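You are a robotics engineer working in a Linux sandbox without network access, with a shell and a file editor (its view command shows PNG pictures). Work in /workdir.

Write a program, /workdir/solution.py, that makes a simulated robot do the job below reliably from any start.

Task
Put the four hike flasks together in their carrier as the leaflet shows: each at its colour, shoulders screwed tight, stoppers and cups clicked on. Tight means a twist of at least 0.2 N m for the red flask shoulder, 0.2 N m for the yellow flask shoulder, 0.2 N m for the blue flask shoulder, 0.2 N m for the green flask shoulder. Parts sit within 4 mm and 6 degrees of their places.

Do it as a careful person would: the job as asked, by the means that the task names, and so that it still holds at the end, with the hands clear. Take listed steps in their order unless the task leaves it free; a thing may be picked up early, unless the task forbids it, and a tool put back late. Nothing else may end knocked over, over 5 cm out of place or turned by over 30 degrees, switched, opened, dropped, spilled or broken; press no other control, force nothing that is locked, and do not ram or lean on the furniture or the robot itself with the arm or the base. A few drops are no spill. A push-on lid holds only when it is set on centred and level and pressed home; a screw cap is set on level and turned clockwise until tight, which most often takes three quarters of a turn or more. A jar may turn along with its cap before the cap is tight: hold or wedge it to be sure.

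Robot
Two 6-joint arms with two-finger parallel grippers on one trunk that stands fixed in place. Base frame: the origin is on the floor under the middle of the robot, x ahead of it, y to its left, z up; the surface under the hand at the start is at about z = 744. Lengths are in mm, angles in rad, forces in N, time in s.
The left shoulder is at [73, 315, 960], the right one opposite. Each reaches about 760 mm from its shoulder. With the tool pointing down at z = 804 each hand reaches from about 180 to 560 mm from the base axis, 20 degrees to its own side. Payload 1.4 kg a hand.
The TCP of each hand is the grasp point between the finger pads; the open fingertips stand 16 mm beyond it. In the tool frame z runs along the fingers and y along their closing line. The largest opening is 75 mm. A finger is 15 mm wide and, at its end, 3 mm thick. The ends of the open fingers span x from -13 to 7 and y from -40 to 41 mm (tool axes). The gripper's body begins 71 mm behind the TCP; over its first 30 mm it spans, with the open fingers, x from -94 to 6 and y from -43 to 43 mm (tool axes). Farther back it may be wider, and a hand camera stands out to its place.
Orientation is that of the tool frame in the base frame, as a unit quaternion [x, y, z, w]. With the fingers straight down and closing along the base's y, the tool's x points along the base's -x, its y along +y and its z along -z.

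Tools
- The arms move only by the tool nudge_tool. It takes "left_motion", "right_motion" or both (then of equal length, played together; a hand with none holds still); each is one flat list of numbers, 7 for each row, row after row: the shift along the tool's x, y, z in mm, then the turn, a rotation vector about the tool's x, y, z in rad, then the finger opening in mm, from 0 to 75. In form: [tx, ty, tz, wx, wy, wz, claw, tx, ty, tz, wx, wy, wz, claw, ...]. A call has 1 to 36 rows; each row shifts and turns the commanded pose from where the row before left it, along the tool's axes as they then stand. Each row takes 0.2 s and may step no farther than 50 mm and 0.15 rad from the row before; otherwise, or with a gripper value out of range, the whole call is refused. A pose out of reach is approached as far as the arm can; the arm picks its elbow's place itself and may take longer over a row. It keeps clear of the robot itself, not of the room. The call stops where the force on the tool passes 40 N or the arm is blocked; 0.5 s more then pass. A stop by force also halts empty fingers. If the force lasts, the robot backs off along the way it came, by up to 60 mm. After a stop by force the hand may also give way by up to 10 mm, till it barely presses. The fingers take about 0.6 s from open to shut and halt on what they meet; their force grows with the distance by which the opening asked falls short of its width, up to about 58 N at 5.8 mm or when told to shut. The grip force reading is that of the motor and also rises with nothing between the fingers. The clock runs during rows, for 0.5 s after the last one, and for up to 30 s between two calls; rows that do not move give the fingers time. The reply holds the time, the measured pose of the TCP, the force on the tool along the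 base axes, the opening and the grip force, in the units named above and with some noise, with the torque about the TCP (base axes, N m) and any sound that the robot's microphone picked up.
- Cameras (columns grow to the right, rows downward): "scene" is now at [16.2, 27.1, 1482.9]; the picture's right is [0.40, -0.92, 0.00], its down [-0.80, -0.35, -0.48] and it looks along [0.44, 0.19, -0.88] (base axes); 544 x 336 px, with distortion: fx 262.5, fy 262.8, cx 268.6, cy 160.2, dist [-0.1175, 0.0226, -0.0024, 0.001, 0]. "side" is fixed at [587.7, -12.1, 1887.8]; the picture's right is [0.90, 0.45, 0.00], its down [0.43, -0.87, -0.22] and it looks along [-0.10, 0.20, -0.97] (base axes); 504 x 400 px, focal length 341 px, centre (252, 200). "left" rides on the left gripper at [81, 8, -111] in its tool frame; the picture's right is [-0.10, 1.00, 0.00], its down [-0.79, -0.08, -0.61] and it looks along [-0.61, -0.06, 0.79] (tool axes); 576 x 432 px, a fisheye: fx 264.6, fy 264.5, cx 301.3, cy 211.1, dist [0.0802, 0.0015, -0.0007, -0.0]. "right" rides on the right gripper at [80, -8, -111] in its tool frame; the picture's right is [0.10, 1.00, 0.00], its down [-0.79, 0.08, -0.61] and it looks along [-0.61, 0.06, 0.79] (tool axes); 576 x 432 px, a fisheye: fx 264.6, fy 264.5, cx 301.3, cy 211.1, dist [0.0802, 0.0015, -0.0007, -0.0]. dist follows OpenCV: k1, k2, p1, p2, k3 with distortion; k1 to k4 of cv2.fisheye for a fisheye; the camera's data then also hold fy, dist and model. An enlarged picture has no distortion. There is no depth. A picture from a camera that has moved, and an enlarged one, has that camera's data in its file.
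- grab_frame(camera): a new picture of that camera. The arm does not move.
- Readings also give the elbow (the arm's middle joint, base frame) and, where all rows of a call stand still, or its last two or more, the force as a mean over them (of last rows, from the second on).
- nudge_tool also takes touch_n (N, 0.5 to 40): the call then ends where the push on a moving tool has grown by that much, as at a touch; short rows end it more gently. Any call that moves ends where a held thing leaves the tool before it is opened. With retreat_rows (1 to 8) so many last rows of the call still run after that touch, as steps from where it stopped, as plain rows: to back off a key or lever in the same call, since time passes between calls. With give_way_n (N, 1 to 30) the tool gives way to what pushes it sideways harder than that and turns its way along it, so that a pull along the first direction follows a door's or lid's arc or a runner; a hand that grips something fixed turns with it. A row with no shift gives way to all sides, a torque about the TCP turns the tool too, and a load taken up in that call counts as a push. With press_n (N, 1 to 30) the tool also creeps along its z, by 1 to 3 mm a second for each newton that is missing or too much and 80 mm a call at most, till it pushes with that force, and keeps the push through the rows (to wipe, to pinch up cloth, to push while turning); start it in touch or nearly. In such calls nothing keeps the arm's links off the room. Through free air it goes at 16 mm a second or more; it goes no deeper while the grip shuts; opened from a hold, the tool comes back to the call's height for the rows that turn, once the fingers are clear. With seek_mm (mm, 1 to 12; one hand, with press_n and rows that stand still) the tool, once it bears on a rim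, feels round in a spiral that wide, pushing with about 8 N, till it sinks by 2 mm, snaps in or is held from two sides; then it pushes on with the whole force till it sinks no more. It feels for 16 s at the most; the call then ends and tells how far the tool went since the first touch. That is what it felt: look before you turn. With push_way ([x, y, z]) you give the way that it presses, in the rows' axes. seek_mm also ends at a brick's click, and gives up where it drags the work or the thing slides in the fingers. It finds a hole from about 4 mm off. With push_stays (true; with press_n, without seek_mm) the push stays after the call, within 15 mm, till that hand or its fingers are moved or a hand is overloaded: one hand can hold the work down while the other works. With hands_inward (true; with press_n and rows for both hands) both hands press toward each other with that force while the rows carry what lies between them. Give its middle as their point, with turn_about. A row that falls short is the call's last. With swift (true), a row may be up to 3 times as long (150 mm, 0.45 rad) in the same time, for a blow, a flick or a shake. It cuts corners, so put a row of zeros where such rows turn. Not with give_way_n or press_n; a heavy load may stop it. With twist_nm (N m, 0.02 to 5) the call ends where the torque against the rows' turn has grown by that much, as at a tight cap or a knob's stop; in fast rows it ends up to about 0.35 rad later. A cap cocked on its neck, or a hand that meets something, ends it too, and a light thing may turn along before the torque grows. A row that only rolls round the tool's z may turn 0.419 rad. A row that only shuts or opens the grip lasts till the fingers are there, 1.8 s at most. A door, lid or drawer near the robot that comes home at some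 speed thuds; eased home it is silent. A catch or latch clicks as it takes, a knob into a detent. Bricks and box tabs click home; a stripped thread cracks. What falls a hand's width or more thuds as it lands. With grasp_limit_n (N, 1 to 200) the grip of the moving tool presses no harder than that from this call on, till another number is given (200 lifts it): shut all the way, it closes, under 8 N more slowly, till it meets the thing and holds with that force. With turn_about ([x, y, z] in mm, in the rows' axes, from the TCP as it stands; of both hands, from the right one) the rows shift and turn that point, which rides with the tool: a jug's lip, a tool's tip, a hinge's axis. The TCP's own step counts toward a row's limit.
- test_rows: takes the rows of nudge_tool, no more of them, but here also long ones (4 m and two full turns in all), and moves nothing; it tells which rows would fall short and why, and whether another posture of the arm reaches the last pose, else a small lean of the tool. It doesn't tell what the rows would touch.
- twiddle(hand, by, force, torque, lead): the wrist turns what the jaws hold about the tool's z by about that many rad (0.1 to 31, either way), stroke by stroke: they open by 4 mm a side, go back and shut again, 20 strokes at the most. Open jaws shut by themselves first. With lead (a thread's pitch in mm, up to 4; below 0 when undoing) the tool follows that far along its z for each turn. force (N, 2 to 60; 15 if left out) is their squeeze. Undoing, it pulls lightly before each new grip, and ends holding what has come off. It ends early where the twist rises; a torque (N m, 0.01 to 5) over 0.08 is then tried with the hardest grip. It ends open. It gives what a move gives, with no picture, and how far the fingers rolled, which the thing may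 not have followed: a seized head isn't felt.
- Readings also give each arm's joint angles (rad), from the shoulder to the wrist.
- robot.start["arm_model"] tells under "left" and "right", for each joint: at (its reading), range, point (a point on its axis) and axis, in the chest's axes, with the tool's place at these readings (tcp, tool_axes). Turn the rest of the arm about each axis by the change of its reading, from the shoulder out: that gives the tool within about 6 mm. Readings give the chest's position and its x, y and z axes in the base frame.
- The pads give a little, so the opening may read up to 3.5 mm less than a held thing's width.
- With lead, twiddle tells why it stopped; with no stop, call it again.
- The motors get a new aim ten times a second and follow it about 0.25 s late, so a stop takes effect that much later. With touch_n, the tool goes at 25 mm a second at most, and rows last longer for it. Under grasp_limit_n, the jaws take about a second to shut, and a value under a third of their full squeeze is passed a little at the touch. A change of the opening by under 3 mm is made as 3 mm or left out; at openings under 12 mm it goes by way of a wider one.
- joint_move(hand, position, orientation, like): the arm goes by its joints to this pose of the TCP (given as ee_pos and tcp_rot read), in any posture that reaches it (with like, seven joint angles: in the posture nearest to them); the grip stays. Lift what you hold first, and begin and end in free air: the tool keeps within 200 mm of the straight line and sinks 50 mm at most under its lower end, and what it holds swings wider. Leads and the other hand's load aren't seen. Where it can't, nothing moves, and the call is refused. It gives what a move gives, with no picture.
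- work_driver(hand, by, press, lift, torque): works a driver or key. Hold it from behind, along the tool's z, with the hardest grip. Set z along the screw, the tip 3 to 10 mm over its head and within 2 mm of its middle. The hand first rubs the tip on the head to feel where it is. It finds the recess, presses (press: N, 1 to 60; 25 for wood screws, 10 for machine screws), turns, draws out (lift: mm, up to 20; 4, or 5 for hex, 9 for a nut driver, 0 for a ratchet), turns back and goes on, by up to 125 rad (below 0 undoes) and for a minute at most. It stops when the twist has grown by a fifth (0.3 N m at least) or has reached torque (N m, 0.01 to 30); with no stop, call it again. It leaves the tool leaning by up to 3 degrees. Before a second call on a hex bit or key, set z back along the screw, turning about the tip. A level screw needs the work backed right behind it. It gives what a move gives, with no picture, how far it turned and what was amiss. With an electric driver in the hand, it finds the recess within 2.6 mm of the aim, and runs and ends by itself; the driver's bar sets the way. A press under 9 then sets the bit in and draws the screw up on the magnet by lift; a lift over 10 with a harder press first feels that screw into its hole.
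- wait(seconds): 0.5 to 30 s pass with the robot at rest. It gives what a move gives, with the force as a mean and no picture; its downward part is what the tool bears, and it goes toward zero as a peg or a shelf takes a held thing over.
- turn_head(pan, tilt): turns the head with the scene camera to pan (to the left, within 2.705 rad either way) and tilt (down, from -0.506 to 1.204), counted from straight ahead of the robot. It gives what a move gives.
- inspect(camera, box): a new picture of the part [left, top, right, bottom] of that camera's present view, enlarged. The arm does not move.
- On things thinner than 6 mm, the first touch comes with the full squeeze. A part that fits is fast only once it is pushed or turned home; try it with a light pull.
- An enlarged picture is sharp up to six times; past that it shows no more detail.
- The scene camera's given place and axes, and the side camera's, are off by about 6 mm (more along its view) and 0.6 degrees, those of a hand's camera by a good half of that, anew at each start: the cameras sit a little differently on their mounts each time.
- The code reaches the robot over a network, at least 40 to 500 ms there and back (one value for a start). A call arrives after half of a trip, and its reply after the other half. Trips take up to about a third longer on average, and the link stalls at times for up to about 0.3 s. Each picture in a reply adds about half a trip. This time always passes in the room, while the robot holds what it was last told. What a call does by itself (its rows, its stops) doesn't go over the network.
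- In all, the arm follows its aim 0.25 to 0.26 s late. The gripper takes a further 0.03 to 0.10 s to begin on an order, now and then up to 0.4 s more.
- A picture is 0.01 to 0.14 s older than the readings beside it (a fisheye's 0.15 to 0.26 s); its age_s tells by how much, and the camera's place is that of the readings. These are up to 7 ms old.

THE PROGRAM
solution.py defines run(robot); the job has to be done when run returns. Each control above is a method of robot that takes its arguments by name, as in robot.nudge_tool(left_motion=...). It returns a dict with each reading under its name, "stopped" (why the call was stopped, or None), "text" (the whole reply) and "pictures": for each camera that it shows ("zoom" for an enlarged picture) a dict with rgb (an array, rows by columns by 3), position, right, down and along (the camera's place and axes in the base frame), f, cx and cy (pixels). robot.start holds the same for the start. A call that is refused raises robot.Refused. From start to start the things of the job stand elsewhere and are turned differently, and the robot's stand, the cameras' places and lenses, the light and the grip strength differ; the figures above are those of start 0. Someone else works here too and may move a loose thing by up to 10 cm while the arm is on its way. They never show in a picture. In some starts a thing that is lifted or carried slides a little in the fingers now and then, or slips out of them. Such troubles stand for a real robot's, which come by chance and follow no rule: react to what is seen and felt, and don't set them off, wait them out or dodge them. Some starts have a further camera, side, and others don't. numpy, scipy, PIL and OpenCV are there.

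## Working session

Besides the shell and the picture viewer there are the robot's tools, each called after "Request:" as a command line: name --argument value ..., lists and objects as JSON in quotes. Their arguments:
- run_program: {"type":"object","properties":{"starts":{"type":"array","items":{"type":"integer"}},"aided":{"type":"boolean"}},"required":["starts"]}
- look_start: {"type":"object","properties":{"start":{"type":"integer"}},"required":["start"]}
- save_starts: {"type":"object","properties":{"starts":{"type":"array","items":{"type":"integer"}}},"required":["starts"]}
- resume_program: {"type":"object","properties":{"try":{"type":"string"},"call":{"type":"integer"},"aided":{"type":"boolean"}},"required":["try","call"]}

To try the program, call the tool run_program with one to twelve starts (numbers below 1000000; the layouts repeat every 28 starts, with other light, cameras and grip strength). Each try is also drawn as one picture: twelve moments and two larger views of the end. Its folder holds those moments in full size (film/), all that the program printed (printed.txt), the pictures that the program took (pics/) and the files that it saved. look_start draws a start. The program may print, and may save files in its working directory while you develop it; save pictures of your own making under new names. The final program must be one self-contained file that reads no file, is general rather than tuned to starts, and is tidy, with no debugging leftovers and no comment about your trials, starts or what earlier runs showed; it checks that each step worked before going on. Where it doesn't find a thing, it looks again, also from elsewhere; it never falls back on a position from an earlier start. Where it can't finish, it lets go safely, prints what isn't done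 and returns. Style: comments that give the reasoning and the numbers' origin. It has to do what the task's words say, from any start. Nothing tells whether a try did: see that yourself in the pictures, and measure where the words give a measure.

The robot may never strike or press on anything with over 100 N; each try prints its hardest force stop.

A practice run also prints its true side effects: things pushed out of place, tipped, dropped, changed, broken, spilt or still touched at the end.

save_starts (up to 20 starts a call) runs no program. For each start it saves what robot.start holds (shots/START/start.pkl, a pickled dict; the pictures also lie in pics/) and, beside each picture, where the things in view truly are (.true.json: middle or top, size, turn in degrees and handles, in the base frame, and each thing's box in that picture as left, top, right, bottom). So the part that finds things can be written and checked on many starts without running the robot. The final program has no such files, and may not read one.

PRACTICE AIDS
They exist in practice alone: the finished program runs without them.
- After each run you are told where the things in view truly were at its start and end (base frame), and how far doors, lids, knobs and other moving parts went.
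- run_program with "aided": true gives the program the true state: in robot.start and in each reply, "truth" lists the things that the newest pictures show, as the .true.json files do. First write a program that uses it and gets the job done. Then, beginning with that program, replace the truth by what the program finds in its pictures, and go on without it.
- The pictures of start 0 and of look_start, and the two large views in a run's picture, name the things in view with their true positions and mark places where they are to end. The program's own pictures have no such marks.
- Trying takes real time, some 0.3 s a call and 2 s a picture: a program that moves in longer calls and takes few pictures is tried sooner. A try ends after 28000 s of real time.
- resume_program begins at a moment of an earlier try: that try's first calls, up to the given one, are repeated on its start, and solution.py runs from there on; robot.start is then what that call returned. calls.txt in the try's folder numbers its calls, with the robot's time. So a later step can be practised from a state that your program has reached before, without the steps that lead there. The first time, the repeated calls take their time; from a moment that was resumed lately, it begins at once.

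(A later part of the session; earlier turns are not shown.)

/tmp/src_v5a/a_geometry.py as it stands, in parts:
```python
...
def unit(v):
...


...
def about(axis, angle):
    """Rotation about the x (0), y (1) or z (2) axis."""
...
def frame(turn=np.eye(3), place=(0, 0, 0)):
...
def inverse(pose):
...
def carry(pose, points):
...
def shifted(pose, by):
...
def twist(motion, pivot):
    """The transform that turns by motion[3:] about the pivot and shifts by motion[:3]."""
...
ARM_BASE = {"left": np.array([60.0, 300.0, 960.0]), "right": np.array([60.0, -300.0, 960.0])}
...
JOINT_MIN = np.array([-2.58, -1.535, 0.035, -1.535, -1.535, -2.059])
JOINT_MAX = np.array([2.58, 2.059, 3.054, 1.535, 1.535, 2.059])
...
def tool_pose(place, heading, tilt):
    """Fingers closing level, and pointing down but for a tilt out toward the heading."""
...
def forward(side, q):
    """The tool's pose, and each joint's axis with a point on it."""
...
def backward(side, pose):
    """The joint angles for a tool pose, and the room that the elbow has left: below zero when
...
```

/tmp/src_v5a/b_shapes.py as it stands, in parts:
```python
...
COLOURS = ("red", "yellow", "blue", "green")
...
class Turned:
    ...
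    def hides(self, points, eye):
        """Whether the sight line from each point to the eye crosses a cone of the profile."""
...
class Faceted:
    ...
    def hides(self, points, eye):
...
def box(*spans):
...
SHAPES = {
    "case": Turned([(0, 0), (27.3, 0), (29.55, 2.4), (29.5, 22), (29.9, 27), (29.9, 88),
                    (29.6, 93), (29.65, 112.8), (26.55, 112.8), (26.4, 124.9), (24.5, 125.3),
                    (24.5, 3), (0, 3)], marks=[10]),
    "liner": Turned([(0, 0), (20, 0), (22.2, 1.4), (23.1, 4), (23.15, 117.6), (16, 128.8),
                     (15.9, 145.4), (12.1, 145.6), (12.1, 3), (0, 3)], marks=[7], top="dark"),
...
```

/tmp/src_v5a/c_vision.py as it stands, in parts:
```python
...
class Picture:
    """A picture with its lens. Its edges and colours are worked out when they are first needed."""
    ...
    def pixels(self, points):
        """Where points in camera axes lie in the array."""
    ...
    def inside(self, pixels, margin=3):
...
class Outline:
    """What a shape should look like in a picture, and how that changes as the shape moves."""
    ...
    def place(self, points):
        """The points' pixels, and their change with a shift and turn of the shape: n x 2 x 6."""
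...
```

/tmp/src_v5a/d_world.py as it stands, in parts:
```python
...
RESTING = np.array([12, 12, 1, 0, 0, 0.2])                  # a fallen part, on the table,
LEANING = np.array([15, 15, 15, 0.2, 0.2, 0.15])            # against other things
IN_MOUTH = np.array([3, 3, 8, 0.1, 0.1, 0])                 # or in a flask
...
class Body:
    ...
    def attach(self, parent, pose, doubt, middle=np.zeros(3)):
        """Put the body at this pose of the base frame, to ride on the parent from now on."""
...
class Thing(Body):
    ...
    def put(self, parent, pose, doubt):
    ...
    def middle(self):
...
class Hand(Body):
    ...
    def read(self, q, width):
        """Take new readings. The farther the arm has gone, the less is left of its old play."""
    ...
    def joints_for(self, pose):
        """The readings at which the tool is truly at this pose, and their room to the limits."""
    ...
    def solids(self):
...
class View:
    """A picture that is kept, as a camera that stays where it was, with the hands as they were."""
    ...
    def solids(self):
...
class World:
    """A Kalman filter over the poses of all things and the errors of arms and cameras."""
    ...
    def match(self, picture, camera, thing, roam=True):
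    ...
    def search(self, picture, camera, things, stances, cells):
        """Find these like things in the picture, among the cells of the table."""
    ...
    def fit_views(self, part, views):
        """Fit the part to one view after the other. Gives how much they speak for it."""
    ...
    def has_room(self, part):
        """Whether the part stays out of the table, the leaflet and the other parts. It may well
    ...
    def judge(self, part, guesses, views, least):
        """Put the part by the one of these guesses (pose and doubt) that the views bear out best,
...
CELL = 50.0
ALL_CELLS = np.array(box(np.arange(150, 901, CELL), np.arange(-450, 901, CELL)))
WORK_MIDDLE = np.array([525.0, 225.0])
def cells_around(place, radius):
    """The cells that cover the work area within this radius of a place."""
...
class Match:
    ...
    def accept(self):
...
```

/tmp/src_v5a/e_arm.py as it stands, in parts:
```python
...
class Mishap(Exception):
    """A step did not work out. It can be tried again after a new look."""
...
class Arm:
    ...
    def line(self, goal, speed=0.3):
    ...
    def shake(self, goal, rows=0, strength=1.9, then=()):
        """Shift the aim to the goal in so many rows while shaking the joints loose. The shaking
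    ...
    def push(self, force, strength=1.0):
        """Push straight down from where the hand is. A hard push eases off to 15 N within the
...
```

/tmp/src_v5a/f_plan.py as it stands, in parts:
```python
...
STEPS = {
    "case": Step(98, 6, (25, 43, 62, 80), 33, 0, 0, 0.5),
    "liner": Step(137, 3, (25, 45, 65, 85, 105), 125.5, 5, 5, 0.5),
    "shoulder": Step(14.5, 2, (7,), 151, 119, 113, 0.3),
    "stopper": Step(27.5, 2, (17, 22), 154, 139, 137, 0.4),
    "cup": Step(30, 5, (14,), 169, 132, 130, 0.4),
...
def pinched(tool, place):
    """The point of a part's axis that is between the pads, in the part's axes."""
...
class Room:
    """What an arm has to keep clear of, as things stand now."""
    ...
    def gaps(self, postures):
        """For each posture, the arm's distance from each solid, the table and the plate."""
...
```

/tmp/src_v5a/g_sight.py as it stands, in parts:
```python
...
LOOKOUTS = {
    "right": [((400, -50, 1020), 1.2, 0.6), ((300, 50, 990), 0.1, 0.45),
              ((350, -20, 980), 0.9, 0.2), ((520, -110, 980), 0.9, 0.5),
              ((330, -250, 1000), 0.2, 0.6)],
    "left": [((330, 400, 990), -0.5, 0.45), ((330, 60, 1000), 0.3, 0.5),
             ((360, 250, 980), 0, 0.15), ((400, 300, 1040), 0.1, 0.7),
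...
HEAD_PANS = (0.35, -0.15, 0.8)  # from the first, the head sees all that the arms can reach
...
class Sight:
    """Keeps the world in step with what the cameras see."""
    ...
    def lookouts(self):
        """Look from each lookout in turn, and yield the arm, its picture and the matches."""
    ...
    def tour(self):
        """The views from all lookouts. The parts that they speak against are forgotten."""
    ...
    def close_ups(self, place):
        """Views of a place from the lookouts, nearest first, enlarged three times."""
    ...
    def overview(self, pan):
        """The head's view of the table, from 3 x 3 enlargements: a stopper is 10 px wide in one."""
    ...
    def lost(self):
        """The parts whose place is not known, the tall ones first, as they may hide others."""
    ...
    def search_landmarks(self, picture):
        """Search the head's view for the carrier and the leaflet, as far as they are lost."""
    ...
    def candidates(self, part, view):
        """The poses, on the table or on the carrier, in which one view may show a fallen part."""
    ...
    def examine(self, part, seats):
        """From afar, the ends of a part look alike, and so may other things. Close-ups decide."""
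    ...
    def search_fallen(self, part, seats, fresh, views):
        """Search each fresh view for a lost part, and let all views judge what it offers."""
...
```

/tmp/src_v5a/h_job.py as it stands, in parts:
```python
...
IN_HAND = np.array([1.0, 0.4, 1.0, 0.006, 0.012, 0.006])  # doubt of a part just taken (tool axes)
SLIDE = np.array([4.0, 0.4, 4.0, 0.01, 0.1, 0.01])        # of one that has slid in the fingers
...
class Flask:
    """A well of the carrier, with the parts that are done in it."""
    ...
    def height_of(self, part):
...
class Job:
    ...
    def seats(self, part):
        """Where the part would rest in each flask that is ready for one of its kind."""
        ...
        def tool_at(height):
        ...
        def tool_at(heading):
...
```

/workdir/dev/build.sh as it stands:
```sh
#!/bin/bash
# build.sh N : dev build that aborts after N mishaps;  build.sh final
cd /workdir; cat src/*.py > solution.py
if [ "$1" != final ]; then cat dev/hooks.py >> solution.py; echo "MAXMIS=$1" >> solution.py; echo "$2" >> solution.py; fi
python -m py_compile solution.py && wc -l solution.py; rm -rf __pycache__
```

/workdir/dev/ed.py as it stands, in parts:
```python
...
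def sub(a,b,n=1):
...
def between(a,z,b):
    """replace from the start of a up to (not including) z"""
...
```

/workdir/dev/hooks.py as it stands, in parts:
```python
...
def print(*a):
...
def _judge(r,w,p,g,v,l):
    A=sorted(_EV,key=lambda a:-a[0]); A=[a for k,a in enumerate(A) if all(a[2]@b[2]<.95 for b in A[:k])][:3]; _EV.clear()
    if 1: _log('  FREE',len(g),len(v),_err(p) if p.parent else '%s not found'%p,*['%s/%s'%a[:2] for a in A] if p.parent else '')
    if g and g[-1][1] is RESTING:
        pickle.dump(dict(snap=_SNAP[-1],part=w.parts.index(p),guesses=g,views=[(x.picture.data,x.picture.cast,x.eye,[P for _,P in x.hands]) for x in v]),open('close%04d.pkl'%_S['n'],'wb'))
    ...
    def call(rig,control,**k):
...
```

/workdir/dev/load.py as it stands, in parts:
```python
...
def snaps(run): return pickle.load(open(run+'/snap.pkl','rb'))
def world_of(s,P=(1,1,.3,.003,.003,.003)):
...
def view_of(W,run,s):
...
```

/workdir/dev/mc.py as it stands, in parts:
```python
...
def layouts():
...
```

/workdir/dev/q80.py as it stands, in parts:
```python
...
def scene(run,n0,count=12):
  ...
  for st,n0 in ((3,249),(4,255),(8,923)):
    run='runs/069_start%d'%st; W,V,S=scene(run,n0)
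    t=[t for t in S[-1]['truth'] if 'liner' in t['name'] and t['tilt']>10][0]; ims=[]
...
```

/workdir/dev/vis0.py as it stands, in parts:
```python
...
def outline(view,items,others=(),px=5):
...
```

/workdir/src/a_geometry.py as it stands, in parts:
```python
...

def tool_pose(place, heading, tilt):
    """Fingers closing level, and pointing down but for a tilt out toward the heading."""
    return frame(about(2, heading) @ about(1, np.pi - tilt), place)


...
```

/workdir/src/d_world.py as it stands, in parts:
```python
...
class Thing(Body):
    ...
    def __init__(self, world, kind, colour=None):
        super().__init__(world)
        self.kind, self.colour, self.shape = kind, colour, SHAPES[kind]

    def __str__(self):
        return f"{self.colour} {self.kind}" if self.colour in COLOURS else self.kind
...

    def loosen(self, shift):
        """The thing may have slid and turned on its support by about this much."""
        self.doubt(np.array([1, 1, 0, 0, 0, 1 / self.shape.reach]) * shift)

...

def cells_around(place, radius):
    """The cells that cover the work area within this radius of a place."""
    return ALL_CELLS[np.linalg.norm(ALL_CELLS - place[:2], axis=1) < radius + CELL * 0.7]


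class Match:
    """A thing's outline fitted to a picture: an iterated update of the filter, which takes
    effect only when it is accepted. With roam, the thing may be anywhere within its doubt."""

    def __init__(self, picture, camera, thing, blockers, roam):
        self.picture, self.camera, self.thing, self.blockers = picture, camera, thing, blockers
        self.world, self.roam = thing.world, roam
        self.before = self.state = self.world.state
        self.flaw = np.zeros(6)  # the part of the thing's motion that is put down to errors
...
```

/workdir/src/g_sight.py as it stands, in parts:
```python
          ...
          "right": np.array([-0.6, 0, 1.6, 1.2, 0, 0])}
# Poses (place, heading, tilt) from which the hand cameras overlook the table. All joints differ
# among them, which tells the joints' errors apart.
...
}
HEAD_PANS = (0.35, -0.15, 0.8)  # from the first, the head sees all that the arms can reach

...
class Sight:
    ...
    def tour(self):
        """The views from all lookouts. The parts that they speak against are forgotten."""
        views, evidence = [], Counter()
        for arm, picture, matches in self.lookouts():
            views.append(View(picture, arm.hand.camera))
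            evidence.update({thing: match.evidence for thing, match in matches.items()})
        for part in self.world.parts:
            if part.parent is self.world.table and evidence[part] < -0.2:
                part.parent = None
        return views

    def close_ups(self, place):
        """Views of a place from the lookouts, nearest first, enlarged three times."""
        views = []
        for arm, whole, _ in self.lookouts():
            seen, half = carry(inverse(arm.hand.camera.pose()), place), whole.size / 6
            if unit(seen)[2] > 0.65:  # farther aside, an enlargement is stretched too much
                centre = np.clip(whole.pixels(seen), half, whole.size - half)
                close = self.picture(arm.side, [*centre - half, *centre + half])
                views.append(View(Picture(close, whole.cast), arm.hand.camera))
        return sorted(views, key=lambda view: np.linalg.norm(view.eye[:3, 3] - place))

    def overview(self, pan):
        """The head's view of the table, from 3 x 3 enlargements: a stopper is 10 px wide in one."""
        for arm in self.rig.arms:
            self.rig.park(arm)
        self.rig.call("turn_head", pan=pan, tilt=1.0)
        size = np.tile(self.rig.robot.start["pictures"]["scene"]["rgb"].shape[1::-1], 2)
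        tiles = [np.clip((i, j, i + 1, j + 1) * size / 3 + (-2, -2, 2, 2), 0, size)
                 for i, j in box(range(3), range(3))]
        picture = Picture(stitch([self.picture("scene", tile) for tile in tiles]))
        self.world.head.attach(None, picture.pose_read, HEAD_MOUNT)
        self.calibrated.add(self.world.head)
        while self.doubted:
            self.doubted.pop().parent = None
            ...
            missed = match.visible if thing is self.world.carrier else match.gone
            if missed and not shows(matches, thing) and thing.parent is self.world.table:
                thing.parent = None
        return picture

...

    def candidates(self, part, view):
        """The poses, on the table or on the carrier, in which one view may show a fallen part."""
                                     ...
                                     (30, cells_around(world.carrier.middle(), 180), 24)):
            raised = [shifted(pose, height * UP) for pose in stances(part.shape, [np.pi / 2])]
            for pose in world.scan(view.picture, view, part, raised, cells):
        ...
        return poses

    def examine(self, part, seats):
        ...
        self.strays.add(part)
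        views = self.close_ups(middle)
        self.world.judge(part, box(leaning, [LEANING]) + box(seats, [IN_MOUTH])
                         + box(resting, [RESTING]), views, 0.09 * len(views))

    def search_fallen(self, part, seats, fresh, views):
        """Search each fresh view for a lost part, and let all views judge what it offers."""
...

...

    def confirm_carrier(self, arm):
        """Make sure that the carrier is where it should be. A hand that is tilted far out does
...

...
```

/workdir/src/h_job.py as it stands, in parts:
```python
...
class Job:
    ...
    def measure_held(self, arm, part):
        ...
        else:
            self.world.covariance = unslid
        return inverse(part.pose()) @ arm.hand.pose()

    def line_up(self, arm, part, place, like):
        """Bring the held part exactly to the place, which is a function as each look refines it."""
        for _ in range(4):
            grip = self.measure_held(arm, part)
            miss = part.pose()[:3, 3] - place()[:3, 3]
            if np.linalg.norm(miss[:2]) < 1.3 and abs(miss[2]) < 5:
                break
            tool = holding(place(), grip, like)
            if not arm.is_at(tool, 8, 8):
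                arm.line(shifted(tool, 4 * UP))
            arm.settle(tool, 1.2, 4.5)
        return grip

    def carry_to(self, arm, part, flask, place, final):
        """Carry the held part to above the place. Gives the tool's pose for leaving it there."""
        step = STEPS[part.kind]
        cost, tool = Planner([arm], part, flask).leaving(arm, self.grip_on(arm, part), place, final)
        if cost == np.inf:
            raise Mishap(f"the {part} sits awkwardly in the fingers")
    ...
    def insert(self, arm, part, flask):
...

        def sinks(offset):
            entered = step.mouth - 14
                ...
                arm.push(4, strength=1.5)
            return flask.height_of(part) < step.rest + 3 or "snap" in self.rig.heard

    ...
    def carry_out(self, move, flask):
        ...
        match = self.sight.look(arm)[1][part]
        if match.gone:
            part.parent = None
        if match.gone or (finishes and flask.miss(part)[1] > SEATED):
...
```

```bash
cd /workdir; cat > dev/q82.py <<'E'
exec(open('dev/load.py').read())
L=pickle.load(open('/tmp/layouts.pkl','rb'))
S=snaps('runs/069_start3'); PIC={}; MOUNT={}
for s in S[:12]:
    if s['side']:
        W=world_of(s); PIC[s['side']]=Picture(dict(s['data'],rgb=np.full((432,576,3),99,np.uint8))); MOUNT[s['side']]=inverse(W.hands[s['side']].pose())@s['cam']
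WS=[]
for k,s in L.items():
    W=world_of(s)
    for h in W.hands.values(): W.state[h.entries]=0
    sol=[(SHAPES[kind],Flask(W,c).place(STEPS[kind].seat)) for c in COLOURS for kind in('case','liner')]
    cups=[(SHAPES['cup'],inverse(Flask(W,c).place(130))) for c in COLOURS]
    C=W.carrier.pose(); sg=np.sign(C[0,1])
    P=carry(C,np.array(box(np.linspace(-160,160,7),sg*np.array([80,115,150]),[20])))
    P=P[carry(inverse(W.leaflet.pose()),P)[:,0]<-10]
    R={side:Room(W.hands[side],75) for side in W.hands}
    for r in R.values(): r.solids+=cups
    WS.append((W,sol+[(W.carrier.shape,C),(W.leaflet.shape,W.leaflet.pose())],P,R))
def vis(side,q):
    T=forward(side,q)[0]; cam=T@MOUNT[side]; eye=cam[:3,3]; out=[]
    h=WS[0][0].hands[side]; h.q=q; h.width=75; hs=h.solids()
    for W,sol,P,R in WS:
        seen=carry(inverse(cam),P); ok=PIC[side].inside(PIC[side].pixels(seen),25)&(unit(seen)[:,2]>.68)
        for sh,pose in (sol+hs) if ok.any() else ():
            b=inverse(pose); ok&=~sh.hides(carry(b,P),carry(b,eye))
        d=P-eye; n=np.linalg.norm(d,axis=1)
        out.append(ok*np.minimum(1,350/n)*np.minimum(1,-d[:,2]/n/.6))
    return np.concatenate(out)
def gap(side,q): return min(R[side].gaps([q]).min() for *_,R in WS)
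if __name__=='__main__':
  base=0
  for side in LOOKOUTS:
    for l in LOOKOUTS[side]:
        q=backward(side,tool_pose(*l))[0]; v=vis(side,q); base=base+v; print(side,q,round(v.mean(),2),round(gap(side,q)))
  rnd=np.random.default_rng(0); C=[]
  for side in LOOKOUTS:
    n=0
    while n<500:
        q=rnd.uniform(JOINT_MIN+.12,JOINT_MAX-.12); q[2]=max(q[2],.6)
        T=forward(side,q)[0]; cam=T@MOUNT[side]
        if not(T[2,3]>950 and cam[0,3]>430 and T[2,2]<0 and unit(np.array([650,200,760])-cam[:3,3])@cam[:3,2]>.7): continue
        if not np.allclose(backward(side,T)[0],q,atol=1e-3) or gap(side,q)<45: continue
        n+=1; C.append((side,q,vis(side,q)))
  def merit(t): return np.mean(1-np.exp(-t/1.5))
  print('base',merit(base),np.mean(base>.5),np.mean(base>1.5))
  for it in range(4):
    side,q,v=max(C,key=lambda c:merit(base+c[2]))
    for k in range(150):
        q2=np.clip(q+rnd.normal(size=6)*.08,JOINT_MIN+.12,JOINT_MAX-.12); q2[2]=max(q2[2],.6)
        if gap(side,q2)>45:
            v2=vis(side,q2)
            if merit(base+v2)>merit(base+v): q,v=q2,v2
    base=base+v; T=forward(side,q)[0]
    print(side,q,'tcp',T[:3,3],'z',T[:3,2],'cam',(T@MOUNT[side])[:3,3],round(v.mean(),2),round(gap(side,q)),merit(base),np.mean(base>.5),np.mean(base>1.5))
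E
time python dev/q82.py
```

```text
right [ 0.55  0.26  1.42  0.96 -0.35 -0.56] 0.26 90
right [1.03 0.44 1.24 1.18 0.36 0.88] 0.11 116
right [ 0.77  0.51  1.17  1.27 -0.03 -0.13] 0.11 77
right [ 0.35  0.67  0.96  1.08 -0.25 -0.5 ] 0.42 40
right [ 0.18 -0.37  2.12  0.8  -0.01 -0.02] 0.13 102
left [ 0.45 -0.09  1.88  1.08  0.36  0.9 ] 0.1 111
left [-0.83  0.2   1.52  1.18 -0.45 -1.08] 0.13 131
left [-0.16  0.15  1.65  1.19 -0.02 -0.15] 0.11 94
left [-0.03 -0.19  1.87  0.77 -0.08 -0.1 ] 0.13 111
left [0.5  0.63 1.03 1.16 0.39 0.84] 0.28 50
left [0.88 0.06 1.73 0.96 0.07 0.17] 0.06 103
base 0.6258640679513193 0.9115479115479116 0.597051597051597
left [-0.23  0.87  0.62  1.19 -0.16  1.93] tcp [ 638.45  234.25 1008.58] z [ 0.46  0.05 -0.89] cam [ 632.09  289.04 1129.17] 0.8 49 0.7785728397711249 0.9926289926289926 0.8501228501228502
left [-0.23  0.86  0.6   1.17 -0.1   1.87] tcp [ 641.44  222.92 1021.03] z [ 0.5  -0.01 -0.87] cam [ 628.01  288.01 1135.78] 0.78 59 0.8651890874584448 0.9975429975429976 0.972972972972973
left [-0.12  0.84  0.62  1.17 -0.06  1.94] tcp [ 645.68  279.99 1021.69] z [ 0.49  0.   -0.87] cam [ 631.74  344.96 1136.46] 0.78 60 0.9154308126494546 0.9975429975429976 0.9852579852579852
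left [-0.03  0.66  0.63  1.35  0.01  1.87] tcp [ 588.25  326.18 1091.04] z [ 0.48 -0.02 -0.88] cam [ 567.12  399.03 1199.81] 0.67 126 0.9445869330295487 1.0 0.9975429975429976
real	1m14.520s
user	1m14.385s
sys	0m0.056s
```

```bash
cd /workdir; cat > dev/q83.py <<'E'
__name__='x'; exec(open('dev/q82.py').read())
for side,roll in box(('left','right'),(1.8,-1.8)):
    R=[]
    for h,r,z,t in box(np.arange(-.8,1.1,.15),(500,520,540,560),(1030,1050,1070),(.4,.5,.6)):
        p=ARM_BASE[side]*(1,1,0)+about(2,h)@(r,44*np.sign(roll),z); T=tool_pose(p,h,t)@frame(about(2,roll)); q,room=backward(side,T)
        if room<.06 or (JOINT_MAX-q).min()<.13 or abs(p[1]-200)>330: continue
        g=gap(side,q)
        if g>70: R.append((vis(side,q).mean(),p,h,t,q,g))
    for v,p,h,t,q,g in sorted(R,key=lambda r:-r[0])[:5]: print(side,roll,'%.2f'%v,p.round(),'%.2f'%h,t,q,round(g))
E
time python dev/q83.py
```

```text
left 1.8 0.72 [ 602.  317. 1050.] -0.05 0.5 [-0.05  0.64  0.82  1.17  0.    1.8 ] 85
left 1.8 0.71 [ 582.  318. 1050.] -0.05 0.5 [-0.05  0.53  1.01  1.1   0.    1.8 ] 85
left 1.8 0.70 [ 602.  317. 1050.] -0.05 0.6 [-0.05  0.51  1.09  0.94  0.    1.8 ] 83
left 1.8 0.70 [ 582.  318. 1050.] -0.05 0.6 [-0.05  0.42  1.23  0.9   0.    1.8 ] 83
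left 1.8 0.70 [ 582.  318. 1050.] -0.05 0.4 [-0.05  0.68  0.71  1.35  0.    1.8 ] 88
left -1.8 0.63 [ 580.  150. 1050.] -0.20 0.5 [-0.2   0.64  0.82  1.17 -0.   -1.8 ] 85
left -1.8 0.62 [ 561.  154. 1050.] -0.20 0.4 [-0.2   0.68  0.71  1.35 -0.   -1.8 ] 88
left -1.8 0.62 [ 533.   80. 1030.] -0.35 0.4 [-0.35  0.63  0.88  1.23 -0.   -1.8 ] 70
left -1.8 0.61 [ 541.  158. 1030.] -0.20 0.4 [-0.2   0.52  1.05  1.17 -0.   -1.8 ] 70
left -1.8 0.61 [ 533.   80. 1050.] -0.35 0.4 [-0.35  0.68  0.71  1.35 -0.   -1.8 ] 90
right 1.8 0.35 [ 445.   82. 1070.] 0.70 0.5 [0.7  0.71 0.63 1.31 0.   1.8 ] 119
right 1.8 0.35 [ 460.   94. 1070.] 0.70 0.6 [0.7  0.66 0.77 1.11 0.   1.8 ] 109
right 1.8 0.34 [ 514.   30. 1070.] 0.55 0.6 [0.55 0.66 0.77 1.11 0.   1.8 ] 104
right 1.8 0.34 [ 445.   82. 1070.] 0.70 0.6 [0.7  0.54 0.96 1.04 0.   1.8 ] 116
right 1.8 0.34 [ 514.   30. 1050.] 0.55 0.6 [0.55 0.62 0.92 1.   0.   1.8 ] 84
right -1.8 0.63 [ 517.   27. 1050.] 0.70 0.6 [ 0.7   0.62  0.92  1.   -0.   -1.8 ] 84
right -1.8 0.61 [ 560.  -45. 1030.] 0.55 0.6 [ 0.55  0.59  1.04  0.91 -0.   -1.8 ] 72
right -1.8 0.61 [ 543.  -55. 1030.] 0.55 0.4 [ 0.55  0.78  0.63  1.34 -0.   -1.8 ] 76
right -1.8 0.61 [ 517.   27. 1070.] 0.70 0.6 [ 0.7   0.66  0.77  1.11 -0.   -1.8 ] 104
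right -1.8 0.61 [ 560.  -45. 1050.] 0.55 0.6 [ 0.55  0.62  0.92  1.   -0.   -1.8 ] 90
real	0m16.975s
user	0m16.914s
sys	0m0.052s
```

```bash
cd /workdir; tail -qn1 runs/069*/printed.txt runs/058*/printed.txt; cat > dev/q84.py <<'E'
__name__='x'; exec(open('dev/q80.py').read())
st,n0=int(sys.argv[1]),int(sys.argv[2]); run='runs/069_start%d'%st
S=snaps(run); _,V0,_=scene(run,S[0]['n']); W,V,S=scene(run,n0)
T=[t for s in S if n0<=s['n']<n0+460 for t in s['truth'] if 'liner' in t['name'] and t['tilt']>10][0]; print(T)
part=[p for p in W.parts if not p.parent][0]
class R: world=W
sg=Sight(R); x,P=W.state,W.covariance
for i,(v,v0) in enumerate(zip(V,V0)):
    out=[]; part.parent=None; W.state,W.covariance=x.copy(),P.copy()
    C=sg.candidates(part,v)
    for k,pose in enumerate(C):
        W.state,W.covariance=x.copy(),P.copy(); part.put(W.table,pose,LEANING); d0=np.linalg.norm(part.middle()-T['centre'])
        e=W.fit_views(part,[v]+[o for o in V if o is not v])*.8; m=part.middle(); d=np.linalg.norm(m-T['centre'])
        if e>.2 or d<45: out.append('%d %s%s e%.2f room%d old%.2f'%(k,'TRUE' if d<45 else '',m.round(),e,W.has_room(part),.8*W.fit_views(part,[v0]+[o for o in V0 if o is not v0])))
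    print(i,*out,sep='\n    ')
E
(python dev/q84.py 3 249 > /tmp/o3; python dev/q84.py 4 255 > /tmp/o4) & python dev/q84.py 8 279 > /tmp/o8; wait; cat /tmp/o3 /tmp/o4 /tmp/o8 | grep -v '^[0-9]*$'
```

```text
[2, 2, 2, 2] mishaps 1 real 1214 cpu 320 MB 888 1 1 2
[2, 1, 2, 2] mishaps 6 real 2745 cpu 1032 MB 1088 1 1 2
[2, 1, 2, 2] mishaps 6 real 2339 cpu 782 MB 912 1 1 2
[1, 1, 2, 2] mishaps 6 real 2561 cpu 740 MB 867 1 1 2
The green flask is done.
The green flask is done.
The green flask is done.
The green flask is done.
{'name': 'flask liner', 'centre': [592.0, 298.0, 762.0], 'size': [46.0, 46.0, 146.0], 'yaw': -33.0, 'tilt': 90, 'foot_top_z': [729.0, 796.0]}
    1 [ 467. -249.  809.] e0.31 room0 old0.41
    3 [ 467. -247.  793.] e0.24 room0 old0.04
    4 [365. 927. 767.] e0.40 room1 old-0.26
    6 [366. 935. 762.] e0.32 room1 old0.15
    14 TRUE[619. 286. 763.] e0.17 room0 old-0.19
    17 TRUE[604. 285. 794.] e-0.28 room1 old-0.18
    19 [576. 227. 789.] e0.24 room1 old-0.22
    1 [690. 873. 777.] e0.20 room1 old-0.10
    12 [506. 914. 767.] e0.34 room1 old-0.18
    0 [ 466. -247.  809.] e0.40 room0 old0.59
    1 [681.  50. 756.] e0.33 room0 old0.00
    4 [619. 882. 774.] e0.28 room1 old-0.14
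    10 [621. 892. 771.] e0.27 room1 old-0.10
    13 [679.  49. 757.] e0.28 room0 old0.26
    15 [ 467. -249.  801.] e0.66 room0 old-0.05
    17 [660.  56. 773.] e0.64 room1 old0.24
    0 [673.  65. 765.] e0.84 room0 old0.47
    0 [363. 917. 773.] e0.36 room1 old-0.16
    1 [351. 889. 794.] e0.20 room1 old0.27
    7 [363. 923. 770.] e0.37 room1 old-0.24
    15 [299. 917. 781.] e0.25 room1 old0.03
    17 TRUE[591. 297. 759.] e0.13 room1 old-0.11
    1 [653. 912. 763.] e0.36 room0 old-0.09
    2 [ 466. -246.  811.] e0.57 room0 old0.83
    6 [720. 898. 763.] e0.30 room0 old-0.29
    7 [721. 917. 759.] e0.31 room1 old-0.18
    8 [640. 912. 764.] e0.20 room0 old-0.23
    9 [619. 889. 769.] e0.52 room1 old-0.12
    12 [703. 889. 769.] e0.28 room1 old-0.19
    15 [677.  65. 762.] e1.17 room0 old0.14
    1 [ 465. -246.  811.] e0.91 room0 old0.93
    1 [ 466. -246.  812.] e0.92 room0 old0.90
    2 [679.  64. 761.] e0.93 room0 old0.44
    6 [680.  52. 756.] e0.56 room0 old0.04
    8 [524. 920. 763.] e0.20 room0 old-0.19
    18 [666.  62. 771.] e0.57 room0 old0.07
    0 [ 465. -246.  812.] e0.72 room0 old1.10
    4 [691. 129. 750.] e0.32 room0 old-0.18
    7 [ 465. -247.  812.] e0.74 room0 old0.76
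    11 TRUE[614. 312. 750.] e-0.00 room0 old-0.18
    6 [662.  41. 773.] e0.76 room0 old0.02
    7 TRUE[602. 256. 764.] e-0.14 room1 old-0.17
    18 TRUE[603. 278. 771.] e-0.10 room1 old-0.09
    3 TRUE[619. 296. 764.] e-0.42 room1 old-0.14
    8 TRUE[588. 304. 764.] e-0.10 room1 old-0.16
    16 TRUE[585. 301. 797.] e-0.25 room1 old-0.13
    17 [634.  72. 795.] e0.25 room1 old-0.26
    19 TRUE[579. 305. 804.] e-0.19 room1 old-0.09
    23 TRUE[580. 310. 803.] e-0.24 room1 old-0.10
    13 [698. 379. 813.] e0.22 room1 old-0.04
{'name': 'flask liner', 'centre': [615.0, 279.0, 811.0], 'size': [46.0, 46.0, 146.0], 'yaw': 122.0, 'tilt': 43, 'foot_top_z': [738.0, 884.0]}
    0 [634.  32. 809.] e0.33 room0 old0.16
    9 [393. 931. 760.] e0.22 room0 old-0.32
    10 [713.  25. 767.] e0.29 room0 old0.62
    12 [503. 906. 772.] e0.22 room1 old0.38
    16 [634.  34. 812.] e0.43 room0 old0.26
    1 [523. 901. 770.] e0.34 room1 old0.26
    4 [529. 913. 764.] e0.25 room0 old-0.11
    6 [483. 894. 780.] e0.23 room1 old0.12
    7 [563. 902. 769.] e0.24 room1 old0.20
    9 [633.  32. 809.] e0.44 room0 old0.17
    14 [527. 905. 769.] e0.38 room1 old0.11
    18 [634.  32. 815.] e0.28 room0 old0.14
    10 [631. 880. 772.] e0.30 room1 old-0.13
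    11 [499. 912. 769.] e0.42 room1 old-0.26
    14 [720.  11. 762.] e0.25 room0 old0.41
    0 [198. 388. 751.] e0.29 room0 old0.13
    1 [707.  27. 773.] e0.72 room1 old0.49
    6 [635.  35. 792.] e0.22 room0 old0.01
    0 [505. 915. 766.] e0.36 room1 old0.03
    3 [379. 905. 778.] e0.44 room1 old-0.23
    4 [707.  26. 771.] e0.59 room1 old0.35
    5 [376. 879. 798.] e0.39 room1 old-0.31
    6 [392. 912. 774.] e0.34 room0 old-0.28
    8 [396. 914. 774.] e0.33 room1 old-0.21
    12 [391. 915. 773.] e0.37 room1 old-0.15
    13 [632.  35. 814.] e0.41 room0 old0.28
    14 [710.  28. 771.] e0.74 room0 old0.64
    17 [633.  31. 814.] e0.42 room0 old0.11
    0 [157. 175. 751.] e0.25 room0 old0.08
    2 [172. 206. 780.] e0.28 room1 old0.20
    16 TRUE[618. 291. 846.] e-0.12 room1 old-0.17
    2 [667. 897. 771.] e0.32 room1 old-0.21
    3 [695.  24. 781.] e0.38 room1 old0.43
    5 [560. 894. 769.] e0.37 room1 old-0.16
    6 [496. 912. 764.] e0.42 room1 old0.18
    14 [248. 462. 718.] e0.25 room0 old-0.18
    20 [701.  23. 778.] e0.20 room1 old-0.02
    23 TRUE[614. 279. 853.] e-0.16 room1 old-0.19
    1 [631.  32. 812.] e0.50 room0 old0.19
    4 [633.  33. 811.] e0.31 room0 old0.34
    5 [633.  32. 813.] e0.48 room0 old0.33
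    12 [635.  33. 810.] e0.26 room0 old0.26
    23 TRUE[636. 261. 789.] e-0.15 room1 old-0.21
    7 [398. 937. 756.] e0.21 room0 old-0.15
    10 [401. 938. 753.] e0.38 room0 old-0.23
    22 TRUE[608. 288. 846.] e-0.28 room1 old-0.30
{'name': 'flask liner', 'centre': [580.0, -494.0, 769.0], 'size': [46.0, 46.0, 146.0], 'yaw': 122.0, 'tilt': 90, 'foot_top_z': [739.0, 799.0]}
    0 [708. -54. 759.] e0.88 room0 old0.58
    1 [610.  16. 820.] e0.30 room0 old0.45
    4 [ 544. -152.  799.] e0.68 room0 old0.29
    8 [ 544. -152.  816.] e0.81 room0 old0.75
    12 [664.   9. 729.] e0.32 room0 old0.49
    16 [614.  17. 810.] e0.38 room0 old0.28
    1 [518. 809. 790.] e0.33 room1 old-0.27
    3 [530. 829. 772.] e0.23 room1 old-0.22
    5 [615.  19. 789.] e0.32 room0 old0.50
    6 [518. 857. 763.] e0.25 room0 old-0.01
    9 [492. 863. 763.] e0.41 room0 old0.03
    11 [510. 859. 763.] e0.42 room0 old0.07
    12 [546. 849. 764.] e0.23 room1 old-0.12
    13 [551. 785. 801.] e0.22 room1 old-0.17
    15 [297. 873. 752.] e0.34 room0 old-0.26
    20 [607.  16. 819.] e0.59 room0 old0.48
    0 [707. -54. 761.] e1.03 room0 old0.29
    2 TRUE[ 578. -479.  759.] e0.37 room0 old-0.37
    15 [ 545. -153.  814.] e0.27 room0 old0.72
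    17 [614.  17. 811.] e0.43 room0 old0.42
    1 [703. -55. 766.] e1.07 room0 old0.89
    3 [ 544. -152.  816.] e0.88 room0 old0.70
    6 [165. 368. 754.] e0.30 room0 old0.20
    9 [706. -55. 762.] e0.73 room0 old0.88
    17 [608.  14. 821.] e0.22 room0 old0.10
    20 [702. -53. 768.] e1.06 room0 old0.91
    2 [325. 864. 763.] e0.30 room0 old0.06
    6 [612.  16. 811.] e0.48 room0 old0.22
    15 [349. 874. 754.] e0.29 room0 old0.12
    23 [692. -52. 774.] e0.54 room1 old0.52
    1 [609.  16. 808.] e0.41 room0 old0.45
    10 [ 543. -151.  817.] e0.81 room0 old0.82
    23 [608.  15. 815.] e0.50 room0 old0.71
    0 TRUE[ 582. -499.  757.] e1.01 room0 old-0.35
    1 TRUE[ 582. -500.  756.] e1.00 room0 old-0.28
    2 TRUE[ 575. -457.  769.] e0.36 room0 old-0.26
    12 TRUE[ 572. -464.  766.] e0.42 room0 old-0.39
    0 [701. -55. 766.] e0.95 room0 old1.00
    1 [ 544. -151.  816.] e0.97 room0 old0.67
    11 TRUE[ 575. -497.  756.] e0.23 room0 old-0.09
    0 TRUE[ 581. -498.  756.] e0.22 room0 old-0.22
    1 [ 546. -154.  816.] e0.79 room0 old0.90
    3 TRUE[ 581. -500.  753.] e0.51 room0 old-0.25
    14 [ 543. -153.  800.] e0.45 room0 old0.46
    19 [742. 209. 758.] e0.26 room0 old-0.06
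    0 [615.  18. 812.] e0.30 room0 old0.64
    2 [ 545. -153.  815.] e0.58 room0 old0.66
    0 TRUE[ 584. -502.  755.] e0.95 room0 old-0.16
    1 [688. -49. 776.] e0.50 room1 old0.45
    4 TRUE[ 581. -486.  760.] e0.35 room0 old-0.10
    5 TRUE[ 582. -499.  756.] e0.84 room0 old-0.45
    6 TRUE[ 576. -490.  764.] e0.60 room0 old-0.08
    8 TRUE[ 576. -494.  758.] e0.17 room0 old-0.19
    14 [ 620. -231.  818.] e0.37 room0 old0.21
    19 [704.  57. 775.] e0.23 room1 old0.28
    12 [298. 909. 756.] e0.22 room0 old-0.18
```

```bash
cd /workdir; cat dev/ed.py; grep -n 'parent = None' src/*.py
```

```text
import glob
def sub(a,b,n=1):
    hit=[f for f in sorted(glob.glob('/workdir/src/*.py')) if a in open(f).read()]
    assert len(hit)==1,(len(hit),a[:80]); s=open(hit[0]).read(); assert n==0 or s.count(a)==n,(s.count(a),a[:80]); open(hit[0],'w').write(s.replace(a,b))
def between(a,z,b):
    """replace from the start of a up to (not including) z"""
    hit=[f for f in sorted(glob.glob('/workdir/src/*.py')) if a in open(f).read()]
    assert len(hit)==1,(len(hit),a[:80]); s=open(hit[0]).read(); assert s.count(a)==1,a; i=s.index(a); j=s.index(z,i+len(a)) if z else len(s); open(hit[0],'w').write(s[:i]+b+s[j:])
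src/d_world.py:236:                thing.parent = None
src/g_sight.py:84:                part.parent = None
src/g_sight.py:110:            self.doubted.pop().parent = None
src/g_sight.py:115:                thing.parent = None
src/g_sight.py:162:        part.parent = None
src/h_job.py:339:            part.parent = None
src/h_job.py:363:                    part.parent = None
```

```bash
cd /workdir; cat > dev/q85.py <<'E'
exec(open('dev/load.py').read())
run='runs/069_start8'
for s in snaps(run):
    if s['n'] in (171,179,186,189,198,201,222,243,254,260):
        W=world_of(s); pic,cam=view_of(W,run,s); h=W.hands['right']
        i=[p for _,p in s['things']].index('Hand'); part=W.parts[i-2]; pose=s['things'][i][0]; point=pinched(h.pose(),pose); R=[]
        for a in np.arange(-1.2,1.3,.2):
            part.attach(h,twist(np.r_[0,0,0,a*h.pose()[:3,1]],carry(pose,point))@pose,SLIDE,point); m=W.match(pic,cam,part)
            R.append((round(m.score,2),round(m.evidence,2),round(np.degrees(np.arccos(m.outline.pose[2,2]))*np.sign(a))))
        print(s['n'],[t['tilt'] for t in s['truth'] if 'liner' in t['name'] and t['tilt']>0],sorted(R)[::-1][:5])
E
python dev/q85.py | sed 's/np.float64//g'
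```

```text
171 [1] [((0.83), (0.32), 1), ((0.83), (0.32), 1), ((0.83), (0.32), -1), ((0.83), (0.32), -1), ((0.83), (0.32), -1)]
179 [1] [((0.81), (0.29), 0), ((0.8), (0.28), 0), ((0.79), (0.28), 0), ((0.79), (0.28), -1), ((0.79), (0.28), -1)]
186 [40] [((0.75), (0.14), 41), ((0.74), (0.14), 41), ((0.71), (0.12), 35), ((0.69), (0.11), 36), ((0.67), (0.1), 36)]
189 [40] [((0.78), (0.15), 35), ((0.76), (0.15), 41), ((0.75), (0.14), 41), ((0.74), (0.13), 41), ((0.74), (0.13), 36)]
198 [61] [((0.65), (0.1), 62), ((0.64), (0.09), 62), ((0.64), (0.09), 62), ((0.59), (0.06), 56), ((0.37), (-0.08), 20)]
201 [61] [((0.66), (0.1), 62), ((0.66), (0.1), 62), ((0.65), (0.1), 62), ((0.59), (0.05), 52), ((0.4), (-0.06), 21)]
222 [61] [((0.64), (0.09), 62), ((0.63), (0.08), 62), ((0.63), (0.08), 62), ((0.58), (0.05), 56), ((0.36), (-0.08), 20)]
243 [61] [((0.65), (0.1), 62), ((0.65), (0.1), 62), ((0.59), (0.06), 57), ((0.56), (0.04), 57), ((0.41), (-0.06), 20)]
254 [61] [((0.7), (0.13), 62), ((0.7), (0.13), 62), ((0.7), (0.13), 62), ((0.7), (0.13), 62), ((0.37), (-0.07), 44)]
260 [61] [((0.74), (0.15), 61), ((0.74), (0.15), 61), ((0.74), (0.15), 61), ((0.74), (0.15), 61), ((0.4), (-0.05), 43)]
```

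```bash
cd /workdir; python - <<'E'
import re,glob,collections
exec(open('dev/load.py').read())
n=collections.Counter(); low=[]
for r in sorted(glob.glob('runs/0[4-6]*_start*')):
    if not os.path.exists(r+'/log.txt') or not os.path.exists(r+'/snap.pkl'): continue
    S={s['n']:s for s in snaps(r)}; W=World(); TH=[W.carrier,W.leaflet]+W.parts
    for l in open(r+'/log.txt'):
        m=re.match(r'(\d+)/\d+ +look',l)
        if m and int(m[1]) in S:
            s=S[int(m[1])]; H=[t for t,(_,p) in zip(TH,s['things']) if p=='Hand']
            if H and s['side'] and s['hands'][s['side']][3]>10:
                k=re.search(str(H[0])+r':([\d.]+)(GONE)?',l)
                if k:
                    n[H[0].kind]+=1
                    if float(k[1])<.45: low.append((r[5:],m[1],H[0].kind,k[1],k[2]))
print(n); print(*[x for x in low if x[0]!='069_start8'],sep='\n')
E
```

```text
Counter({'case': 514, 'liner': 493, 'shoulder': 300, 'stopper': 281, 'cup': 185})
('040_start66', '250', 'case', '0.22', 'GONE')
('040_start66', '256', 'case', '0.38', None)
('040_start66', '260', 'case', '0.28', 'GONE')
('041_start13', '992', 'cup', '0.44', None)
('059_start24', '103', 'case', '0.31', None)
```

```bash
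cd /workdir; python - <<'E'
exec(open('dev/ed.py').read())
sub('''def tool_pose(place, heading, tilt):
    """Fingers closing level, and pointing down but for a tilt out toward the heading."""
    return frame(about(2, heading) @ about(1, np.pi - tilt), place)
''','''def tool_pose(place, heading, tilt, roll=0):
    """Fingers pointing down but for a tilt toward the heading, and closing level but for a roll."""
    return frame(about(2, heading) @ about(1, np.pi - tilt) @ about(2, roll), place)
''')
between('# Poses (place, heading, tilt) from which','HEAD_PANS = ','''# Poses (place, heading, tilt, roll) from which the hand cameras overlook the table. All joints
# differ among them, which tells the joints' errors apart. The rolled ones see behind the flasks.
LOOKOUTS = {
    "right": [((400, -50, 1020), 1.2, 0.6), ((300, 50, 990), 0.1, 0.45),
              ((350, -20, 980), 0.9, 0.2), ((515, 25, 1060), 0.7, 0.6, -1.8),
              ((520, -110, 980), 0.9, 0.5), ((330, -250, 1000), 0.2, 0.6)],
    "left": [((330, 400, 990), -0.5, 0.45), ((330, 60, 1000), 0.3, 0.5),
             ((575, 150, 1055), -0.2, 0.55, -1.8), ((360, 250, 980), 0, 0.15),
             ((400, 300, 1040), 0.1, 0.7), ((595, 320, 1055), -0.05, 0.55, 1.8),
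             ((490, 500, 975), -0.4, 0.5), ((280, 560, 990), 0.7, 0.4)],
}
''')
sub('''        self.kind, self.colour, self.shape = kind, colour, SHAPES[kind]
''','''        self.kind, self.colour, self.shape = kind, colour, SHAPES[kind]
        self.last_seen = WORK_MIDDLE
''')
sub('''    def loosen(self, shift):
        """The thing may have slid''','''    def lose(self):
        if self.parent:
            self.last_seen, self.parent = self.middle(), None

    def loosen(self, shift):
        """The thing may have slid''')
sub('''evidence[part] < -0.2:
                part.parent = None''','''evidence[part] < -0.2:
                part.lose()''')
sub('self.doubted.pop().parent = None','self.doubted.pop().lose()')
sub('''thing.parent is self.world.table:
                thing.parent = None''','''thing.parent is self.world.table:
                thing.lose()''')
sub('''        if match.gone:
            part.parent = None''','''        if match.gone:
            part.lose()''')
sub('''                    part.parent = None
                    self.rig.call("wait"''','''                    part.lose()
                    self.rig.call("wait"''')
between('    def close_ups(self, place):','    def overview(','''    def close_ups(self, part, pose):
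        """Views from the lookouts that would see the part at this pose, nearest first, enlarged
        three times. Over 50 degrees aside, an enlargement would be stretched too much."""
        views, place = [], carry(pose, part.shape.middle)
        for arm, whole, _ in self.lookouts():
            eye, blockers = arm.hand.camera.pose(), self.world.blockers(arm.hand.camera, part)
            seen, half = carry(inverse(eye), place), whole.size / 6
            if unit(seen)[2] > 0.65 and Outline(whole, eye, part.shape, pose, blockers).share > 0.3:
                centre = np.clip(whole.pixels(seen), half, whole.size - half)
                close = self.picture(arm.side, [*centre - half, *centre + half])
                views.append(View(Picture(close, whole.cast), arm.hand.camera))
        return sorted(views, key=lambda view: np.linalg.norm(view.eye[:3, 3] - place))

''')
between('    def candidates(self, part, view):','            raised =','''    def candidates(self, part, view, radius):
        """The poses, on the table or on the carrier, in which one view may show a fallen part,
        within this radius of where it was last seen."""
        world, poses, near = self.world, [], cells_around(part.last_seen, radius)
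        for height, cells, count in ((0, near, 16),
                                     (30, cells_around(world.carrier.middle(), 180, near), 24)):
''')
between('def cells_around(','class Match','''def cells_around(place, radius, cells=ALL_CELLS):
    """Those of the cells that cover the area within this radius of a place."""
    return cells[np.linalg.norm(cells - place[:2], axis=1) < radius + CELL * 0.7]


''')
sub('''        views = self.close_ups(middle)
''','''        views = self.close_ups(part, pose)
''')
sub('views, 0.09 * len(views))','views, 0.09 * max(len(views), 4))')
between('    def search_fallen(','    def confirm_carrier','''    def search_fallen(self, part, seats, views, radius):
        """Search each view for a lost part, and let all views judge what it offers."""
        refuted = []
        for view in views:
            guesses = (box(self.candidates(part, view, radius), [RESTING, LEANING])
                       + box(seats, [IN_MOUTH]))
            guesses = [(pose, doubt) for pose, doubt in guesses if not any(
                np.allclose(carry(pose, part.shape.middle), place, atol=25) for place in refuted)]
            others = [other for other in views if other is not view]
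            self.world.judge(part, guesses, [view] + others, 0.27)
            if part.parent:
                refuted.append(part.middle())
                self.examine(part, seats)
            if part.parent:
                return

    def find_lost(self, seats, untouched=False):
        """Look for all things whose place is not known, from ever more views and ever farther
        afield; few fallen parts roll over 250 mm. Untouched parts stand upright. The function
        seats gives a part's poses in flasks that it may fall into."""
        world, views = self.world, []
        for pan, radius in zip(HEAD_PANS, (250, 500, np.inf)):
            picture = self.overview(pan)
            self.search_landmarks(picture)
            if not world.carrier.parent:
                continue
            if self.lost():
                if untouched:
                    self.search(picture, world.head, self.lost(), ALL_CELLS)
                views = [View(picture, world.head)] + (views or self.tour())
                for part in self.lost():
                    self.search_fallen(part, seats(part), views, radius)
            if not self.lost():
                return

''')
sub('''            self.world.covariance = unslid
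        return inverse(part.pose()) @ arm.hand.pose()
''','''            self.world.covariance = unslid
            if matches[part].gone and self.has_swung(arm.hand, part, picture):
                raise Mishap(f"the {part} has swung round in the fingers")
        return inverse(part.pose()) @ arm.hand.pose()

    def has_swung(self, hand, part, picture):
        """A knock can swing a part far round between the pads. If so, find how it hangs now."""
        pose, point = part.pose(), pinched(hand.pose(), part.pose())

        def fitted(angle):
            swing = twist(np.r_[0, 0, 0, angle * hand.pose()[:3, 1]], carry(pose, point))
            part.attach(hand, swing @ pose, SLIDE, point)
            return self.world.match(picture, hand.camera, part)

        match = fitted(max(np.linspace(-1.2, 1.2, 13), key=lambda angle: fitted(angle).score))
        if match.score > 0.6:
            match.accept()
            return True
        part.attach(hand, pose, IN_HAND, point)
        return False
''')
between('        def sinks(offset):','            return flask.height_of(part) < step.rest + 3','''        def enters(depth, offset):
            arm.shake(arm.joints_for(shifted(tool_at(step.mouth - depth), offset)) + arm.sag, 10)
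            if flask.height_of(part) > step.mouth - depth + 8:  # a stretched arm has more friction
                arm.push(4, strength=1.9)
            return flask.height_of(part) < step.mouth - depth + 8

        def sinks(offset):
            # On a long way down, the soft wrist would buckle over a part that sticks in the mouth.
            far = step.mouth - step.rest > 40
            if enters(14, offset) and (not far or enters(32, 0)):
                if step.mouth - step.rest > 34:
                    arm.line(tool_at(step.rest + 10), 0.2)
                arm.shake(arm.joints_for(tool_at(step.rest - 3)) + arm.sag, 8)
                arm.push(4, strength=1.5)
''')
E
sed -i 's/if g and g\[-1\]\[1\] is RESTING:/if g and g[-1][1] is RESTING and g[0][1] is LEANING:/' dev/hooks.py
awk 'length>100{print FILENAME": "FNR}' src/*.py; dev/build.sh 4 "upto('liner'); drop_behind('liner',3,80); MAXREAL=3000"
```

```text
2378 solution.py
```

```bash
cd /workdir; python - <<'E'
exec(open('dev/ed.py').read())
sub('''            far = step.mouth - step.rest > 40
            if enters(14, offset) and (not far or enters(32, 0)):
                if step.mouth - step.rest > 34:
''','''            long_way = step.mouth - step.rest > 40
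            if enters(14, offset) and (not long_way or enters(32, 0)):
                if long_way:
''')
E
dev/build.sh 4 "upto('liner'); drop_behind('liner',3,80); MAXREAL=2400"
```

```text
2378 solution.py
```

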